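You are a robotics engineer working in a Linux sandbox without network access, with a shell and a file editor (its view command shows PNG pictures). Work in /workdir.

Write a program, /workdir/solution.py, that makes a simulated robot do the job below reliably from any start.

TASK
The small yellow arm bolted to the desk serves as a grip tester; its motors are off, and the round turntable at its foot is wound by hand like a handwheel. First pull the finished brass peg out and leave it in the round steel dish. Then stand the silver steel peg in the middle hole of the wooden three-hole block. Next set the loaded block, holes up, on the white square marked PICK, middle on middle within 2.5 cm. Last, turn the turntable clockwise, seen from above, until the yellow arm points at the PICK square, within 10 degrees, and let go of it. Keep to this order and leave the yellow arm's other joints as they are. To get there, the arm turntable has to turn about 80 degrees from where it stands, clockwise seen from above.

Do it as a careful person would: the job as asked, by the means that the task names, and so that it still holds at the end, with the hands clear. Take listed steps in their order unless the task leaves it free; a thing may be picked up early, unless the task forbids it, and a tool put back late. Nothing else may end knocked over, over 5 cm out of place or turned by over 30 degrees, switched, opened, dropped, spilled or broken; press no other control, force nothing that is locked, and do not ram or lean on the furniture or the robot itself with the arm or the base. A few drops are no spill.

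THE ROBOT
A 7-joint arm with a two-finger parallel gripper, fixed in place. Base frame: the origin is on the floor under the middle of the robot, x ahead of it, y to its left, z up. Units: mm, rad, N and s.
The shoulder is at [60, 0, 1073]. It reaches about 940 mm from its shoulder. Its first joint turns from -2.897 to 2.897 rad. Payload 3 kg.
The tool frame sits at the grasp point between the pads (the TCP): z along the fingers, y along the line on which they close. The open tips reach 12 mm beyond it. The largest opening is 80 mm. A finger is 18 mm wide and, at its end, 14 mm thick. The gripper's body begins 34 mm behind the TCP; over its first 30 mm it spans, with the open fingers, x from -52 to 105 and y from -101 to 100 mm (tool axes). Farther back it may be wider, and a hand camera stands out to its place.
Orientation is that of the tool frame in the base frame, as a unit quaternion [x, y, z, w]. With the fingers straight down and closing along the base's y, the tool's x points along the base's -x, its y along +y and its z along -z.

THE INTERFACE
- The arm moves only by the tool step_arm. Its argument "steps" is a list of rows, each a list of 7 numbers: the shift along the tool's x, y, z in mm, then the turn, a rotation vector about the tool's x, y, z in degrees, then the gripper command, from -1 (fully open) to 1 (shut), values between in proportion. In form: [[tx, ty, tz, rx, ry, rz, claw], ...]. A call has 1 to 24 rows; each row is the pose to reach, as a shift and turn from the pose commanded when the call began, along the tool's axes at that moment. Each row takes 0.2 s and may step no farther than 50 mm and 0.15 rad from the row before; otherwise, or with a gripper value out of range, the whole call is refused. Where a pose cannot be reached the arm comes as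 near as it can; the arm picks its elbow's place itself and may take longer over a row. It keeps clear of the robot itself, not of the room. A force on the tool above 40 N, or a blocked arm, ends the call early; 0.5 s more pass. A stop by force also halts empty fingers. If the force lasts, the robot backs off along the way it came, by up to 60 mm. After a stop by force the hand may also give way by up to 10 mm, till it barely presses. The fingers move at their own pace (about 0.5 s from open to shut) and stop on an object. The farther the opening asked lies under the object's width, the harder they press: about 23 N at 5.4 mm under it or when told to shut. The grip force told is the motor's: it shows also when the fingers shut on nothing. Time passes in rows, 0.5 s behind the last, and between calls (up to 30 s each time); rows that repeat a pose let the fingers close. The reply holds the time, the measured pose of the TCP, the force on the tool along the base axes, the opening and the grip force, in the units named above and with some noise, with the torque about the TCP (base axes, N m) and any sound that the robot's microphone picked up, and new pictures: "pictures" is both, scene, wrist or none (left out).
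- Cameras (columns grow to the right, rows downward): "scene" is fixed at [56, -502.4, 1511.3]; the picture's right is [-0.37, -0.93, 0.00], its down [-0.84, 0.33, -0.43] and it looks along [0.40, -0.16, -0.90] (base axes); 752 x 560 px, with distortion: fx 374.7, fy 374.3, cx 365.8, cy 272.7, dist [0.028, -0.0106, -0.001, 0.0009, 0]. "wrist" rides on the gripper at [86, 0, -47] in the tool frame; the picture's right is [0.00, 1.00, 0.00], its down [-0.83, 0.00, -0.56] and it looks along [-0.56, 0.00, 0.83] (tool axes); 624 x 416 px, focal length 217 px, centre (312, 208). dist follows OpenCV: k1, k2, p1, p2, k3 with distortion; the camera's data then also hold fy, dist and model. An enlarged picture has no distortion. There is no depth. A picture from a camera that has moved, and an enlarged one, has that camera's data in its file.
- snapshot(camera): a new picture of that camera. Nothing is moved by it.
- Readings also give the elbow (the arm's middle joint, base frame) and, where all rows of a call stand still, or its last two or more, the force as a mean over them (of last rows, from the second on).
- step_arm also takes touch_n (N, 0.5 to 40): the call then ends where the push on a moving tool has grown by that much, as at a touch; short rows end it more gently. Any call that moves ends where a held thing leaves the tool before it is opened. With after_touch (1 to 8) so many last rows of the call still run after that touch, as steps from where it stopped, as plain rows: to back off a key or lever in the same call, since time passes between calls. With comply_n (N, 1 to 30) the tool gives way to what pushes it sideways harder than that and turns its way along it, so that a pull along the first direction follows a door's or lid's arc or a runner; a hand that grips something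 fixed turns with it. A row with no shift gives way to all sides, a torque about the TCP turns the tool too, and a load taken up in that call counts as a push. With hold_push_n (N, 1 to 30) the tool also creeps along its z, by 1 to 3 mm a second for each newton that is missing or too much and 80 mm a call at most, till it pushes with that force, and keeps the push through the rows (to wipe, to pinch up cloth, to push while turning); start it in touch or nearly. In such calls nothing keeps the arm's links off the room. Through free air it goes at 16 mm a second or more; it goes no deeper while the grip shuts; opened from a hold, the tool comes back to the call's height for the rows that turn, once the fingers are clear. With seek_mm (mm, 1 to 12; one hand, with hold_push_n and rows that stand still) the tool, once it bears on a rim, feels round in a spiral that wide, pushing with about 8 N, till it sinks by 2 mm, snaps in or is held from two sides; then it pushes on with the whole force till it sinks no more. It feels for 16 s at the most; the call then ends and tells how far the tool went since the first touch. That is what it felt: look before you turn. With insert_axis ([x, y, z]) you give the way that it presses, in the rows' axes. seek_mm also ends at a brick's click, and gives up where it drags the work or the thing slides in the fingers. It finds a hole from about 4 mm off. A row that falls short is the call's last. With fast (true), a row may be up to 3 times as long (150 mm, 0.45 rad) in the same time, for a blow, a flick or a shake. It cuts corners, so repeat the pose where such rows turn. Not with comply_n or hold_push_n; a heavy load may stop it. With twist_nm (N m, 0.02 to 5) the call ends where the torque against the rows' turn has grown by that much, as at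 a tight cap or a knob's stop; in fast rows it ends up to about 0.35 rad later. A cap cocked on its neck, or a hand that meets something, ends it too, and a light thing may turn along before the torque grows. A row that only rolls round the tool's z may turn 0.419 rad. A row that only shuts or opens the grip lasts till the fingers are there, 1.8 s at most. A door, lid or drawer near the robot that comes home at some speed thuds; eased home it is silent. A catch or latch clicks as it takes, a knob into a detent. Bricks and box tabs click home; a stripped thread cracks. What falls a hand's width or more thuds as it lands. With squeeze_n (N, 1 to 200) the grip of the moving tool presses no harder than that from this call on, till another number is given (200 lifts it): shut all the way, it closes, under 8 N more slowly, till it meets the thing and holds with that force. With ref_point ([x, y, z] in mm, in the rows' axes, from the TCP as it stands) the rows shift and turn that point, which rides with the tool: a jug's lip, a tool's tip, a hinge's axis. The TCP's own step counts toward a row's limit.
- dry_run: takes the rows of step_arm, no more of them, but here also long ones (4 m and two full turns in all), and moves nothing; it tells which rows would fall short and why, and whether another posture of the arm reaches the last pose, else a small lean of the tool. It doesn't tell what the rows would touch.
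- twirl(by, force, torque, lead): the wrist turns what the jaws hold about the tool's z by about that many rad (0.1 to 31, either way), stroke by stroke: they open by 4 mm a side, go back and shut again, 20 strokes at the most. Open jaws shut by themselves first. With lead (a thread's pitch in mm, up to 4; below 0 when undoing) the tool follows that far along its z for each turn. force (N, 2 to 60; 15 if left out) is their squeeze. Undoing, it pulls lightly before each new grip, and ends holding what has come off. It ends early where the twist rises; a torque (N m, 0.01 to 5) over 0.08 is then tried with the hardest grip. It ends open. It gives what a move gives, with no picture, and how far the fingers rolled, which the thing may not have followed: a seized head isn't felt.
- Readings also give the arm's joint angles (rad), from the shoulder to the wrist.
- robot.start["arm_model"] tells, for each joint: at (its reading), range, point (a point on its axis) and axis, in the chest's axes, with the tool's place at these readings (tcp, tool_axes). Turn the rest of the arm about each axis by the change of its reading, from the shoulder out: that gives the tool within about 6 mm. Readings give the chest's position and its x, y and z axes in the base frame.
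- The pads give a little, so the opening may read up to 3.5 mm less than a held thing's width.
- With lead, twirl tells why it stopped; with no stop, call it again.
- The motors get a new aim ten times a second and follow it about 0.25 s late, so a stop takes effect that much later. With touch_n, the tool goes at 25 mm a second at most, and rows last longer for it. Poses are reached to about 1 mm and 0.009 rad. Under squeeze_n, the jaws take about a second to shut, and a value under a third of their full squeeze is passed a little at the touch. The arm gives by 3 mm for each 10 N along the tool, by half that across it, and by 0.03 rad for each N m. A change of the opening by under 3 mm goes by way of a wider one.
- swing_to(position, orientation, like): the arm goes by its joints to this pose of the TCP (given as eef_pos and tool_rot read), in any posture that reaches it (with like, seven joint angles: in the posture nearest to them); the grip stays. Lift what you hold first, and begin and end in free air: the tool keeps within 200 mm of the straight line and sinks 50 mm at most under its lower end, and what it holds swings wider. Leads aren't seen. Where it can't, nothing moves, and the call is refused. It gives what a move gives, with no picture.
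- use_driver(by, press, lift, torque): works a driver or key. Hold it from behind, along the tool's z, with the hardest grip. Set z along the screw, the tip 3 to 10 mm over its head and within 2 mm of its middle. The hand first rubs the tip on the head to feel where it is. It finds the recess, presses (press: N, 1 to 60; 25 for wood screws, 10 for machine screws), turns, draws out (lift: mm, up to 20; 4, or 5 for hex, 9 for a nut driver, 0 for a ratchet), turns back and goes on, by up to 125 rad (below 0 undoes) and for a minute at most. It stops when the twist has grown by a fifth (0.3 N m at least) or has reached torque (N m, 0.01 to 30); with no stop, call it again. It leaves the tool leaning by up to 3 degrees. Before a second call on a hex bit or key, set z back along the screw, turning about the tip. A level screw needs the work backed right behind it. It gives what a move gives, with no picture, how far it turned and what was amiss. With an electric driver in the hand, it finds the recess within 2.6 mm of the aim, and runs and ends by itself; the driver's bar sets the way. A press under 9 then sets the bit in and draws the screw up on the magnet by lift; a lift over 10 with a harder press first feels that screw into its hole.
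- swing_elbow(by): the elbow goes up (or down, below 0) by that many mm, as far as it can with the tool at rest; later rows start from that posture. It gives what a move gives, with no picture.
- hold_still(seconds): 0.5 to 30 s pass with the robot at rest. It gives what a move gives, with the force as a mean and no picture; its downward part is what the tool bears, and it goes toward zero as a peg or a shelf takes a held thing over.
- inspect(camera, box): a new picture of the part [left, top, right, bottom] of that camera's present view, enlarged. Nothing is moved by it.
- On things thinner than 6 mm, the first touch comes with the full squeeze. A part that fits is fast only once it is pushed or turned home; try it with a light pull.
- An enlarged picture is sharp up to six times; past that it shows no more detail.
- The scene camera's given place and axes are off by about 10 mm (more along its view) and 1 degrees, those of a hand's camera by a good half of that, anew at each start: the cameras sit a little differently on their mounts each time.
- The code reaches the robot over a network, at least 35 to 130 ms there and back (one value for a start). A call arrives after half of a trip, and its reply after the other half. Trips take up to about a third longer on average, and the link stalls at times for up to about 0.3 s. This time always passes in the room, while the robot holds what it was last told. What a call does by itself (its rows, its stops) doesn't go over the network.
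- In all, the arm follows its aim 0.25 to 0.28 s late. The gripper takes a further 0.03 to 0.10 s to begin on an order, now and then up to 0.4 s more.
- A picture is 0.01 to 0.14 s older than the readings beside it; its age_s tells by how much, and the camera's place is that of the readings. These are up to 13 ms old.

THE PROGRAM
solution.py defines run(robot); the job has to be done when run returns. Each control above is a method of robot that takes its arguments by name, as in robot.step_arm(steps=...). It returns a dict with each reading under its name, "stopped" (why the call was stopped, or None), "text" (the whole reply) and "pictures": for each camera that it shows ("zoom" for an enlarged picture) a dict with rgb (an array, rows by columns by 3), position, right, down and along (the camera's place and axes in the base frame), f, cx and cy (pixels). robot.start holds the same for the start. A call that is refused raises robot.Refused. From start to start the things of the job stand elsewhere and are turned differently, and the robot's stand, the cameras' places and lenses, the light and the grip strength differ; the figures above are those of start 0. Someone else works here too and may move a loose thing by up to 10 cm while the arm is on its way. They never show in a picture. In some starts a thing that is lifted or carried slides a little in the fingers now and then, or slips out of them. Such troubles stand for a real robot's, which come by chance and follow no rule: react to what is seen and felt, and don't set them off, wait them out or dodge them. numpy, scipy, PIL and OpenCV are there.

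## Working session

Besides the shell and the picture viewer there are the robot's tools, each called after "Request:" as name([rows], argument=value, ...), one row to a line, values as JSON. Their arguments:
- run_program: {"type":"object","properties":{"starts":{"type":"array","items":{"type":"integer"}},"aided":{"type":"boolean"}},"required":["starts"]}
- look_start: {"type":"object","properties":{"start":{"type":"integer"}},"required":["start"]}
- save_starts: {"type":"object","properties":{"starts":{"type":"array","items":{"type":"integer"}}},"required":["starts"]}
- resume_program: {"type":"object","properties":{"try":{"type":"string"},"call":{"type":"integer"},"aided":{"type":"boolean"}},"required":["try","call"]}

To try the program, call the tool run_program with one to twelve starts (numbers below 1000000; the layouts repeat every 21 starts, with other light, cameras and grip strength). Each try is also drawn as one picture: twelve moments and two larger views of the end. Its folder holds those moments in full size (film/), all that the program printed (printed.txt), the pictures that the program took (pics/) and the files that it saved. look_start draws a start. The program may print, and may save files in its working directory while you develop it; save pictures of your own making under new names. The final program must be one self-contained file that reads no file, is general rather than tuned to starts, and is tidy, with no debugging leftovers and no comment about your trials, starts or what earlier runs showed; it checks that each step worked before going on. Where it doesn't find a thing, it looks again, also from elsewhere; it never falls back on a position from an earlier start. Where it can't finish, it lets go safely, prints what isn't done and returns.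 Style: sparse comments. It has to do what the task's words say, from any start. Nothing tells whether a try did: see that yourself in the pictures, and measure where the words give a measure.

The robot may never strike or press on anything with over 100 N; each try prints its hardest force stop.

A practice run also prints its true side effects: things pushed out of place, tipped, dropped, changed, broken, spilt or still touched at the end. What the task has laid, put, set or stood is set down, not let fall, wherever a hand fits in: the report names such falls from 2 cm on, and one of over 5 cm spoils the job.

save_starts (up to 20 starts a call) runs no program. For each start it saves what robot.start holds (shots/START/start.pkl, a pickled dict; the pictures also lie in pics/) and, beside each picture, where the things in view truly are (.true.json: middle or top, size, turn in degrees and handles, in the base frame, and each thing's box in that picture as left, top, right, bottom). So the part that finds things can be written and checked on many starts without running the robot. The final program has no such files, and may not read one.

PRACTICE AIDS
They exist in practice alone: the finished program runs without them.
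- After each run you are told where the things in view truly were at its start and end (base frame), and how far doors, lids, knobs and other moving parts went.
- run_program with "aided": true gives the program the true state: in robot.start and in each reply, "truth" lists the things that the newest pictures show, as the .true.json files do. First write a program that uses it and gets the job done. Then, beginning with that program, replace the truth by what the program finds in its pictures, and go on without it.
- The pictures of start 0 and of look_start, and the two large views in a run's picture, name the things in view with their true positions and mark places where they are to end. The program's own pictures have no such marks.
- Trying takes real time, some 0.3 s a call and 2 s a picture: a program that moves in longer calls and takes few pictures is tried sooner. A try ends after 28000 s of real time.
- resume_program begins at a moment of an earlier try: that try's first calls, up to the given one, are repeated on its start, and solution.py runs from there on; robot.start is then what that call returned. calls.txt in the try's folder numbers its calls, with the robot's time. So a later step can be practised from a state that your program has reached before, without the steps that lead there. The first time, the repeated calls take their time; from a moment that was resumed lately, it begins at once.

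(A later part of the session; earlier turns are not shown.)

View /workdir/dev/a.png

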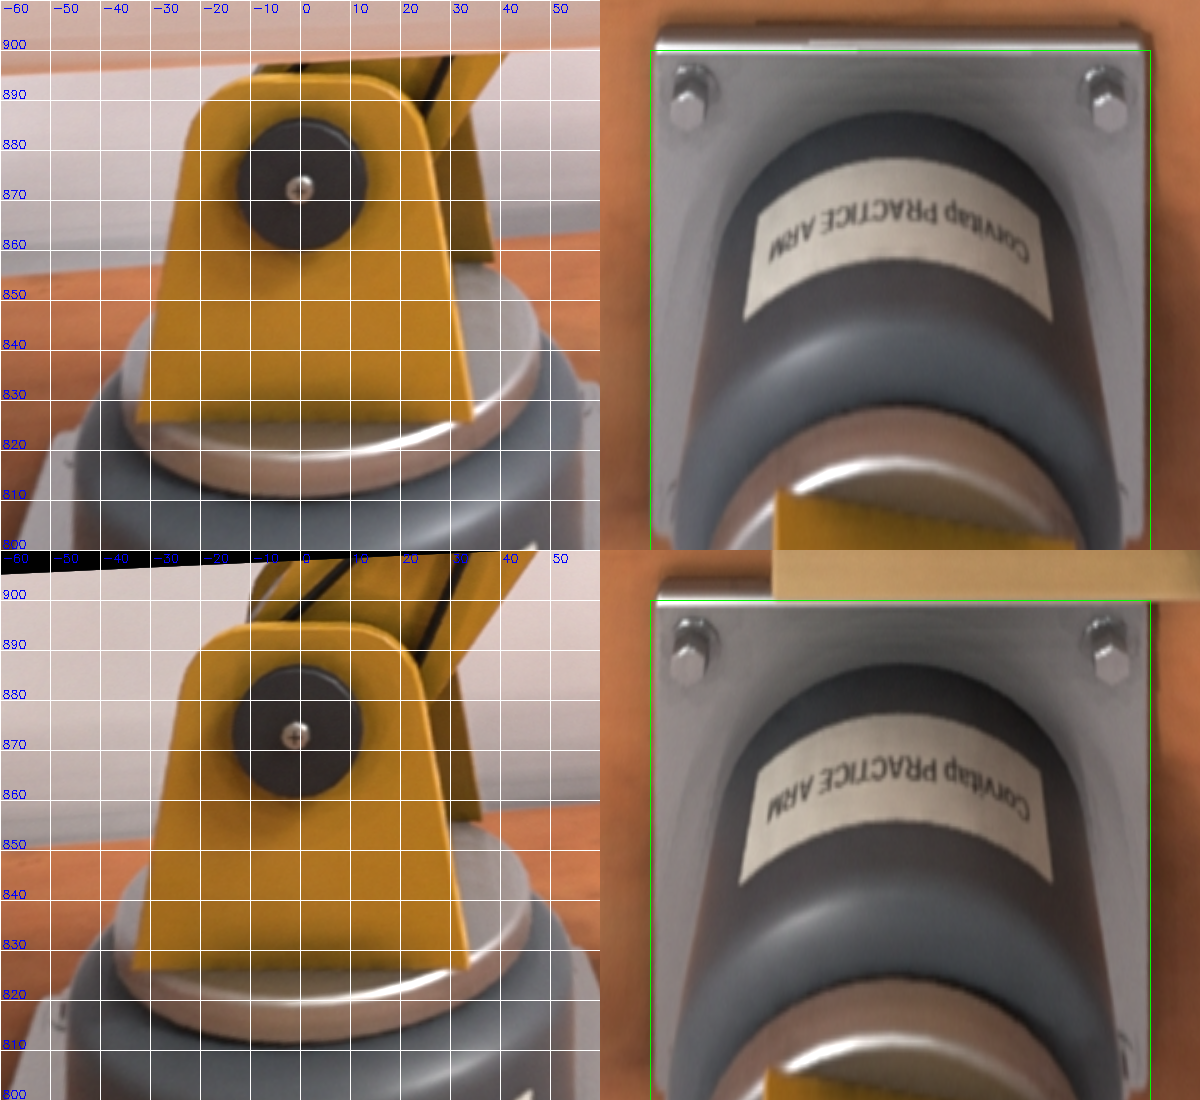

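```bash
cd /workdir/dev; wc -l *.py; cat p1_motion.py
```

```text
   38 base0.py
   18 data.py
   45 exp1.py
   27 h.py
   16 layouts.py
    6 notes.py
  238 p1_motion.py
  287 p2_core.py
   89 p2_things.py
  172 p3_aided.py
   35 panda.py
   56 plan2.py
   30 plan3.py
   51 plan_tt.py
   14 sheet.py
   25 spy.py
   12 t1.py
   13 t10.py
   25 t2.py
   12 t3.py
   11 t4.py
   15 t5.py
   13 t6.py
    7 t7.py
   14 t8.py
   13 t9.py
   12 trace.py
   35 tri.py
 1329 total
"""Brass peg into the dish, steel peg into the block, block onto PICK, yellow arm turned to PICK."""
import copy
import itertools

import cv2
import numpy as np
from scipy import ndimage
from scipy.optimize import least_squares
from scipy.spatial import cKDTree
from scipy.spatial.transform import Rotation

DEG = np.pi / 180
UP = np.array([0.0, 0.0, 1.0])
SHOULDER = np.array([60.0, 0.0, 1073.0])

# Sizes in mm.
DESK = 760.0
PEG = np.array([14.0, 14.0, 60.0])
BLOCK = np.array([150.0, 50.0, 26.0])
HOLE, HOLE_PITCH, HOLE_DEPTH = 16.0, 50.0, 20.0
BLOCK_TOP = DESK + BLOCK[2]
DISH_RADIUS, DISH_RIM, DISH_FLOOR = 59.0, DESK + 34, DESK + 11
KNOB_RADIUS, KNOB_TOP = 21.0, DESK + 83
STICKER = 60.0


class Retry(Exception):
    """The step in hand did not work; look again and start it over."""


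class GiveUp(Exception):
    """The job cannot be finished."""


# ---------------------------------------------------------------- geometry

def turn(vector):
    return Rotation.from_rotvec(vector).as_matrix()


def turn_of(matrix):
    return Rotation.from_matrix(matrix).as_rotvec()


def rz(angle):
    c, s = np.cos(angle), np.sin(angle)
    return np.array([[c, -s, 0], [s, c, 0], [0, 0, 1]])


def wrap(angle, period=2 * np.pi):
    return (angle + period / 2) % period - period / 2


def azimuth(vector):
    return np.arctan2(vector[1], vector[0])


def at(point, z):
    return np.array([point[0], point[1], z], float)


def apart(a, b):
    return np.hypot(a[0] - b[0], a[1] - b[1])


def tool(heading, lean=0.0):
    """Fingers down, the camera looking toward `heading`, the fingers leaning that way by `lean`."""
    return rz(heading) @ turn([0, -lean, 0]) @ np.diag([-1.0, 1.0, -1.0])


def tilt_and_heading(p, R):
    """Splits an orientation; the heading is unwrapped into the range of the last joint."""
    axis = np.cross(-UP, R[:, 2])
    sine = np.linalg.norm(axis)
    tilt = axis * np.arctan2(sine, -R[2, 2]) / max(sine, 1e-9)
    middle = azimuth(p - 207 * R[:, 2] - SHOULDER) + 45 * DEG
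    return tilt, middle + wrap(azimuth(-(turn(-tilt) @ R)[:, 0]) - middle)


def between(a, b, step, turn_step=0.13):
    """Evenly spaced poses after pose a, up to pose b."""
    (tilt_a, head_a), (tilt_b, head_b) = tilt_and_heading(*a), tilt_and_heading(*b)
    swing = np.hypot(np.linalg.norm(tilt_b - tilt_a), head_b - head_a)
    count = int(np.ceil(max(np.linalg.norm(b[0] - a[0]) / step, swing / turn_step, 1)))
    return [(a[0] + s * (b[0] - a[0]), turn(tilt_a + s * (tilt_b - tilt_a)) @ tool(head_a + s * (head_b - head_a)))
            for s in np.arange(1, count + 1) / count]


def chain(poses, step, turn_step=0.13):
    return [pose for a, b in zip(poses, poses[1:]) for pose in between(a, b, step, turn_step)]


def raised(pose, by):
    return pose[0] + by * UP, pose[1]


def within_reach(p, R):
    flange = p - 207 * R[:, 2]
    inward = SHOULDER - flange
    inward = inward - R[:, 2] * (inward @ R[:, 2])
    stretch = np.linalg.norm(flange + 88 * inward / np.linalg.norm(inward) - SHOULDER)
    twist = tilt_and_heading(p, R)[1] - azimuth(flange - SHOULDER)
    return 225 < stretch < 706 and -108 * DEG < twist < 198 * DEG


def swing_between(a, b):
    return abs(tilt_and_heading(*a)[1] - tilt_and_heading(*b)[1])


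class Box:
    def __init__(self, centre, size, R=np.eye(3)):
        self.centre, self.half, self.R = np.array(centre, float), np.array(size, float) / 2, R

    def distance(self, points):
        q = np.abs((points - self.centre) @ self.R) - self.half
        return np.linalg.norm(np.maximum(q, 0), axis=-1) + np.minimum(q.max(-1), 0)

    def corners(self):
        return np.array(list(itertools.product((-1, 1), repeat=3))) * self.half @ self.R.T + self.centre

    def surface(self, spacing=6.0):
        axes = [np.linspace(-h, h, int(2 * h / spacing) + 2) for h in self.half]
        grid = np.stack(np.meshgrid(*axes), -1).reshape(-1, 3)
        return grid[(np.abs(grid) >= self.half - 1e-6).any(1)] @ self.R.T + self.centre

    def grown(self, margin):
        return Box(self.centre, 2 * (self.half + margin), self.R)

    def placed(self, p, R):
        return Box(p + R @ self.centre, 2 * self.half, R @ self.R)

    def seen_from(self, p, R):
        return Box((self.centre - p) @ R, 2 * self.half, R.T @ self.R)


def ring(centre, radius, z, count=60):
    angles = np.arange(count) * 2 * np.pi / count
    return np.c_[centre[0] + radius * np.cos(angles), centre[1] + radius * np.sin(angles), np.full(count, z)]


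HAND = [Box([0, 0, -49], [44, 202, 30]), Box([0, 0, -82], [64, 204, 36]), Box([-36, 0, -64], [32, 36, 52]),
        Box([94, 0, -58], [28, 28, 28], turn([0, -34 * DEG, 0])), Box([60, 0, -80], [76, 12, 14], turn([0, -30 * DEG, 0])),
        Box([0, 0, -130], [90, 180, 60]), Box([0, 0, -225], [110, 110, 130])]


def fingers(opening):
    return [box for side in (-1, 1) for box in (Box([0, side * (opening / 2 + 7), 1], [18, 14, 22]),
                                                Box([0, side * (opening / 2 + 16), -22], [20, 22, 24]))]


def clearance(pose, boxes, points, floor=True):
    """Least distance from boxes that ride on the tool to the points and to the desk."""
    p, R = pose
    near = (points[np.linalg.norm(points - p + 60 * R[:, 2], axis=1) < 240] - p) @ R
    gaps = [box.distance(near).min() for box in boxes if len(near)]
    if floor:
        gaps += [p[2] + R[2] @ box.centre - np.abs(R[2] @ box.R) @ box.half - DESK for box in boxes]
    return min(gaps, default=np.inf)


# ---------------------------------------------------------------- motion

class Arm:
    def __init__(self, robot):
        self.robot = robot
        self.read(robot.start)
        self.aim = self.pose
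        self.claw = -1.0 if self.width > 75 else 1.0

    def read(self, reply):
        self.p = np.array(reply["eef_pos"], float)
        self.R = Rotation.from_quat(reply["tool_rot"]).as_matrix()
        self.pose = (self.p, self.R)
        self.width = reply["grip_width"]
        self.force = np.array(reply["contact_force"], float)
        self.joints = np.array(reply["joint angles"], float)
        self.stopped = reply["stopped"]

    def rows(self, poses):
        p0, R0 = self.aim
        return [[float(v) for v in (*((p - p0) @ R0), *turn_of(R0.T @ R) / DEG, self.claw)] for p, R in poses]

    def step(self, poses, **options):
        """Runs the poses; False if the arm was stopped on the way."""
        for first in range(0, len(poses), 20):
            part = poses[first:first + 20]
            self.read(self.robot.step_arm(steps=self.rows(part), **options))
            self.aim = self.pose if self.stopped else part[-1]
            if self.stopped:
                return False
        return True

    def go(self, *poses, step=45.0, turn_step=0.13):
        """A move through free air."""
        if not self.step(chain([self.aim, *poses], step, turn_step)):
            raise Retry(f"a move was stopped: {self.stopped}")
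        p, R = self.aim
        if np.linalg.norm(self.p - p) > 8:
            self.aim = self.pose
            raise Retry("the arm fell short of a pose")
        self.aim = ((p + self.p) / 2, turn(turn_of(self.R @ R.T) / 2) @ R)

    def offset(self, pose):
        """The aim that brings the measured pose to `pose`."""
        return self.aim[0] + pose[0] - self.p, pose[1] @ self.R.T @ self.aim[1]

    def settle(self, pose, tolerance=0.4, tries=4):
        for attempt in range(tries):
            if apart(self.p, pose[0]) < tolerance and abs(self.p[2] - pose[0][2]) < 2:
                break
            gain = 1.0 if attempt == 0 else 0.6
            p, R = self.offset(pose)
            self.step(between(self.aim, (self.aim[0] + gain * (p - self.aim[0]), R if attempt == 0 else self.aim[1]), 10))

    def feel(self, shift, force, step=3.0):
        """Moves by `shift` or until a touch; True on a touch."""
        return not self.step(between(self.aim, (self.aim[0] + shift, self.aim[1]), step), touch_n=force)

    def grip(self, opening, rows=3):
        self.claw = float(np.clip(1 - opening / 40, -1, 1))
        self.step([self.aim] * rows)

    def can_follow(self, *poses):
        path = chain([self.aim, *poses], 150, 0.6)
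        reply = self.robot.dry_run(steps=self.rows(path[-24:]))
        return "would fall short: row" not in reply["text"]

    def swing(self, pose):
        """Goes to the pose by the joints, into the plain elbow-up posture."""
        bearing = azimuth(pose[0] - SHOULDER)
        like = [bearing, 0.0, 0.0, 2.0, 0.0, 1.2, bearing - tilt_and_heading(*pose)[1]]
        try:
            self.read(self.robot.swing_to(position=pose[0].tolist(), like=[float(q) for q in like],
                                          orientation=Rotation.from_matrix(pose[1]).as_quat().tolist()))
            self.aim = self.pose
        except self.robot.Refused:
            self.go(pose)
```

```bash
cd /workdir/dev; cat p2_core.py
```

```text
# ---------------------------------------------------------------- pictures

CAMERA, CAMERA_TILT = np.array([86.0, 0.0, -47.0]), 34.2 * DEG
CAMERA_AXES = rz(-np.pi / 2) @ turn([0, CAMERA_TILT, 0])

# Hues as log(red / green) and log(green / blue) after white balance, and their spreads.
HUES = {"desk": (0.43, 0.35, 0.11, 0.15), "grey": (0.04, 0.0, 0.12, 0.11), "wood": (0.2, 0.33, 0.075, 0.12),
        "brass": (0.27, 0.78, 0.16, 0.2), "yellow": (0.3, 1.45, 0.2, 0.45), "red": (1.35, -0.05, 0.35, 0.25)}


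def looking_at(point, heading, distance, slant):
    """The tool pose whose camera looks at the point, `slant` off the vertical."""
    R = tool(heading, slant - CAMERA_TILT)
    return point - R @ (CAMERA + distance * CAMERA_AXES[2]), R


class Lens:
    """What is learnt about the hand camera: how it sits on its mount, and how it shows the desk."""

    def __init__(self):
        self.mount, self.offset, self.offsets = np.zeros(6), np.zeros(6), []
        self.desk = np.log([180.0, 115.0, 80.0])

    def balance(self, views):
        logs = np.vstack([view.logs.reshape(-1, 3) for view in views])
        red, blue = logs[:, 0] - logs[:, 1], logs[:, 1] - logs[:, 2]
        orange = (red > 0.22) & (red < 0.85) & (blue > 0.12) & (blue < 0.75) & (logs[:, 0] > 4) & (logs[:, 0] < 5.53)
        if orange.mean() > 0.02:
            self.desk = np.median(logs[orange, 1]) + np.array([np.median(red[orange]), 0, -np.median(blue[orange])])
        for view in views:
            view.maps.clear()


class View:
    """A picture of the hand camera, taken with the tool at `pose`."""

    def __init__(self, picture, lens, pose):
        self.lens, self.pose, self.maps = lens, pose, {}
        self.logs = np.log(np.asarray(picture["rgb"], np.float32) + 4)
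        self.open = np.ones(self.logs.shape[:2], np.float32)
        self.f, self.middle = picture["f"], np.array([picture["cx"], picture["cy"]]) - 0.5
        self.position = np.array(picture["position"], float)
        self.axes = np.array([picture[key] for key in ("right", "down", "along")], float)
        lens.offsets.append(np.r_[self.position - pose[0] - pose[1] @ CAMERA, turn_of(self.axes.T @ CAMERA_AXES @ pose[1].T)])

    def behind(self, boxes, margin):
        """The same picture without what these boxes on the tool hide."""
        view = copy.copy(self)
        view.open = self.open.copy()
        for box in boxes:
            corners = self.project(box.grown(margin).placed(*self.pose).corners()).clip(-9999, 9999)
            cv2.fillConvexPoly(view.open, cv2.convexHull(corners.astype(np.int32)), 0)
        return view

    def place(self):
        offset, mount = self.lens.offset, self.lens.mount
        axes = self.axes @ turn(offset[3:])
        return self.position - offset[:3] + mount[:3] @ axes, turn(mount[3:]) @ axes

    def project(self, points):
        position, axes = self.place()
        q = (points - position) @ axes.T
        return self.middle + self.f * q[..., :2] / np.maximum(q[..., 2:], 1.0)

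    def map(self, kind):
        """How well each pixel answers to a kind of surface, from 0 to 1."""
        if kind not in self.maps:
            logs = self.logs - self.lens.desk
            if kind.startswith("not "):
                fits = 1 - self.map(kind[4:])
            elif kind == "dark":
                fits = np.clip(-2.5 * logs[..., 1] - 0.25, 0, 1)
            elif kind == "steel":
                fits = self.map("grey") * np.clip(3 * logs[..., 1] + 2.2, 0, 1)
            elif kind == "white":
                fits = self.map("grey") * np.clip(4 * logs[..., 1], 0, 1)
            else:
                red, blue, red_spread, blue_spread = HUES[kind]
                off = (((logs[..., 0] - logs[..., 1] + HUES["desk"][0] - red) / red_spread) ** 2 +
                       ((logs[..., 1] - logs[..., 2] + HUES["desk"][1] - blue) / blue_spread) ** 2)
                fits = 1 / (1 + (off / 2) ** 3)
            self.maps[kind] = fits.astype(np.float32)
        return self.maps[kind]


def sample(image, pixels):
    flat = np.clip(pixels, -9, 9999).reshape(-1, 2).astype(np.float32)
    rows = np.resize(flat, (len(flat) // 1024 + 1, 1024, 2))
    values = cv2.remap(image, rows, None, cv2.INTER_LINEAR).reshape(-1, *image.shape[2:])
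    return values[:len(flat)].reshape(pixels.shape[:-1] + image.shape[2:])


def share(views, kind, points):
    """For each point, the summed answers to `kind` and the number of views that show it."""
    total = seen = np.zeros(points.shape[:-1])
    for view in views:
        pixels = view.project(points)
        shown = sample(view.open, pixels) > 0.99
        total, seen = total + shown * sample(view.map(kind), pixels), seen + shown
    return total, seen


def grid(centre, half_x, half_y, spacing, z=0.0):
    x, y = (np.linspace(-h, h, int(round(2 * h / spacing)) + 1) for h in (half_x, half_y))
    return np.stack(np.meshgrid(x + centre[0], y + centre[1], [z]), -1)[:, :, 0]


def patch(half_x, half_y, spacing, z):
    return grid((0, 0), half_x, half_y, spacing, z).reshape(-1, 3)


def frame(half_x, half_y, spacing, z):
    points = patch(half_x, half_y, spacing, z)
    return points[(np.abs(points[:, :2]) > [half_x - 0.1, half_y - 0.1]).any(1)]


def likeness(views, looks, places, yaw):
    """How well a thing's coloured parts, given as (kind, points), are borne out at these places."""
    total = weight = np.zeros(len(places))
    for view in views:
        score, shown = np.ones(len(places)), np.ones(len(places))
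        for kind, points in looks:
            answers, seen = (part.mean(1) for part in share([view], kind, places[:, None] + points @ rz(yaw).T))
            score, shown = score * answers / np.maximum(seen, 1e-6), np.minimum(shown, seen)
        total, weight = total + score * shown ** 2, weight + shown ** 2
    return total / np.maximum(weight, 0.6 * min(len(views), 2))


def search(views, looks, centre, span, spacing, yaws=(0.0,), count=1, within=None):
    """The likeliest places on the level of `centre`, as (score, place, yaw)."""
    kind, points = looks[0]
    places = grid(centre, span, span, spacing, centre[2])
    keep = within.distance(places) < 0 if within else np.ones(places.shape[:2], bool)
    if keep.sum() > 400:
        total, seen = share(views, kind, places + points[:, 2].mean() * UP)
        keep &= ndimage.gaussian_filter(total / np.maximum(seen, 1), np.ptp(points[:, :2], axis=0).min() / spacing / 3) > 0.25
    places = places[keep]
    if len(places) > 1500:
        trial = np.max([likeness(views, looks, places, yaw) for yaw in yaws[::len(yaws) // 4 + 1]], axis=0)
        places = places[np.argsort(-trial)[:1500]]
    scores = np.array([likeness(views, looks, places, yaw) for yaw in yaws]).reshape(len(yaws), -1)
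    found = []
    while len(found) < count and scores.size and scores.max() > 0.03:
        i, j = np.unravel_index(scores.argmax(), scores.shape)
        found.append((scores[i, j], places[j], yaws[i]))
        scores[:, np.linalg.norm(places - places[j], axis=1) < max(np.ptp(points[:, :2], axis=0).max() / 2, 25)] = 0
    return found


def desk_outline(views, centre):
    """A box round the part of the desk that the pictures show."""
    cells = grid(centre, 700, 700, 5, DESK)
    total, seen = share(views, "desk", cells)
    bare = ndimage.binary_opening(ndimage.binary_closing(total > 0.45 * seen, iterations=2), iterations=3)
    labels, count = ndimage.label(bare)
    if not count:
        return None
    middle, size, angle = cv2.minAreaRect(cells[labels == np.argmax(np.bincount(labels[bare]))][:, :2].astype(np.float32))
    return Box(at(middle, DESK), [size[0] + 20, size[1] + 20, 400], rz(angle * DEG))


def outline(corners, normal=UP, other=None, counts=(3, 8)):
    """Short pieces of edge along a path, each as its ends and the normals of the faces that meet in it."""
    pieces = []
    for a, b in zip(corners, corners[1:]):
        length = np.linalg.norm(b - a)
        trim = min(1.5 / length, 0.1)
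        marks = a + np.linspace(trim, 1 - trim, int(np.clip(length / 12, *counts)) + 1)[:, None] * (b - a)
        pieces += [[start, end, normal, normal if other is None else other] for start, end in zip(marks, marks[1:])]
    return np.array(pieces)


def square(centre, side):
    return outline(centre + side / 2 * np.array([[1, 1, 0], [-1, 1, 0], [-1, -1, 0], [1, -1, 0], [1, 1, 0]]))


def box_edges(size):
    axes, pieces = np.eye(3), []
    for k, i, j in itertools.product(range(3), (-1, 1), (-1, 1)):
        first, second = i * axes[k - 1], j * axes[k - 2]
        pieces.append(outline([(first + second + s * axes[k]) * size / 2 for s in (-1, 1)], first, second))
    return np.vstack(pieces)


def trace(view, edges, pose, reach):
    """Looks across each visible piece of edge for the sharpest step, `reach` mm to both sides."""
    p, R = pose
    ends = edges[:, :2] @ R.T + p
    sight = view.place()[0] - ends.mean(1)
    distance = np.linalg.norm(sight, axis=1)
    a, b = view.project(ends).transpose(1, 0, 2)
    length = np.linalg.norm(b - a, axis=1)
    across = (b - a)[:, ::-1] * [1, -1] / np.maximum(length, 1e-6)[:, None]
    scale = view.f / -(sight @ view.place()[1][2]).clip(None, -1)
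    half = int(np.clip(np.median(scale) * reach, 2, 60)) + 2
    steps = np.arange(-half, half + 0.1, 0.5)
    along = a[:, None] + np.linspace(0, 1, 9)[:, None] * (b - a)[:, None]
    pixels = along[:, None] + steps[:, None, None] * across[:, None, None]
    facing = np.einsum("nkd,nd->nk", edges[:, 2:] @ R.T, sight).max(1) > 0.04 * distance
    shown = facing & (length > 1.5) & (sample(view.open, pixels[:, ::len(steps) // 2]).min((1, 2)) > 0.99)
    profile = sample(view.logs, pixels[shown]).mean(2)
    slope = np.linalg.norm(ndimage.gaussian_filter1d(profile, 2.0, axis=1, order=1, mode="nearest"), axis=2) * 2
    peak = (slope[:, 1:-1] >= slope[:, :-2]) & (slope[:, 1:-1] >= slope[:, 2:])
    best = (peak * np.sqrt(slope[:, 1:-1]) * np.exp(-(steps[1:-1] / half) ** 2)).argmax(1) + 1
    left, top, right = (slope[np.arange(len(best)), best + k] for k in (-1, 0, 1))
    shift = steps[best] + 0.25 * np.clip((right - left) / np.maximum(2 * top - left - right, 1e-9), -1, 1)
    across = across[shown]
    return dict(view=view, middle=edges[shown, :2].mean(1), across=across, weight=np.clip(top / 0.025 - 0.3, 0, 1),
                level=((a + b)[shown] / 2 * across).sum(1) + shift, unit=np.maximum(0.4 * scale[shown], 0.7))


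def fit(views, edges, pose, freedom, reaches=(5, 3, 1.5, 1.5)):
    """Draws a thing's edges onto the pictures. `freedom` is how far it may shift and turn in its own axes.

    Returns the pose and the share of the visible edges that the pictures bear out."""
    freedom = np.array(freedom, float)
    free = freedom > 0

    def moved(values):
        change = np.zeros(6)
        change[free] = values * freedom[free]
        return pose[0] + pose[1] @ change[:3], pose[1] @ turn(change[3:])

    def misses(values):
        p, R = moved(values)
        return np.concatenate([((t["view"].project(t["middle"] @ R.T + p) * t["across"]).sum(1) - t["level"]) / t["unit"]
                               for t in traces])

    values = np.zeros(free.sum())
    for reach in reaches:
        traces = [trace(view, edges, moved(values), reach) for view in views]
        weight = np.concatenate([t["weight"] for t in traces])
        if len(weight) < 6:
            return pose, 0.0
        values = least_squares(lambda v: np.r_[weight * np.arcsinh(misses(v) * 3 / reach), v], values,
                               loss="cauchy", f_scale=1.5, max_nfev=25).x
    return moved(values), float(np.mean(weight * (np.abs(misses(values)) < 1.6)))


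def read_word(view, pose, words=("PICK", "DROP")):
    """Which word stands at one of the sticker's four sides."""
    best = (0.45, None)
    for quarter in range(4):
        strip = grid((0, -22), 24, 6.5, 0.25)[::-1] @ (pose[1] @ rz(quarter * np.pi / 2)).T + pose[0]
        grey = sample(view.logs, view.project(strip))[..., 1]
        ink = (ndimage.grey_closing(grey, 21) - grey > 0.45).astype(np.uint8)
        if cv2.morphologyEx(ink, cv2.MORPH_OPEN, np.ones((3, 3))).mean() < 0.05:
            continue
        for word in words:
            written = cv2.putText(np.zeros((100, 300), np.uint8), word, (10, 80), cv2.FONT_HERSHEY_SIMPLEX, 2.5, 1, 9)
            small = []
            for image in (ink, written):
                x, y, w, h = cv2.boundingRect(cv2.morphologyEx(image, cv2.MORPH_OPEN, np.ones((3, 3))))
                crop = image[y:y + h + 1, x:x + w + 1].astype(np.float32)
                small.append(cv2.GaussianBlur(cv2.resize(crop, (64, 20)), (0, 0), 1.5))
            best = max(best, (cv2.matchTemplate(*small, cv2.TM_CCOEFF_NORMED)[0, 0], word), key=lambda pair: pair[0])
    return best[1]


class Sighting:
    """Where a sticker's corners lie in one picture, in the order that they have at `yaw`."""

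    def __init__(self, view, sticker, yaw):
        quarters = round((yaw - azimuth(sticker.R[:, 0])) / (np.pi / 2))
        self.view, self.sticker = view, Box(sticker.centre, 2 * sticker.half, sticker.R @ rz(quarters * np.pi / 2))
        self.pixels = view.project(patch(STICKER / 2, STICKER / 2, STICKER, 0) @ self.sticker.R.T + sticker.centre)
        self.scale = np.sqrt(200 * np.linalg.norm(sticker.centre - view.position)) / view.f


def calibrate(lens, sightings):
    """Sets the camera's mount so that all pictures of one sticker agree. Returns its middle and the miss in mm."""
    corners = patch(STICKER / 2, STICKER / 2, STICKER, 0)
    start = sightings[0].sticker
    lens.offset = np.median(lens.offsets, axis=0)

    def misses(values):
        lens.mount = values[:6] * [1, 1, 1, DEG, DEG, DEG]
        points = at(values[6:], DESK + 0.2) + values[9] * corners @ rz(values[8]).T
        off = [(s.view.project(points) - s.pixels).ravel() * s.scale for s in sightings]
        return np.r_[np.concatenate(off), 0.15 * values[:6] / [6, 6, 6, 0.7, 0.7, 0.7], 60 * (values[9] - 1)]

    values = least_squares(misses, np.r_[np.zeros(6), start.centre[:2], azimuth(start.R[:, 0]), 1]).x
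    values = least_squares(misses, values, loss="soft_l1", f_scale=0.3).x
    miss = float(np.sqrt(np.mean(misses(values)[:-7] ** 2)))
    return Box(at(values[6:], DESK), 2 * start.half, rz(values[8])), miss
```

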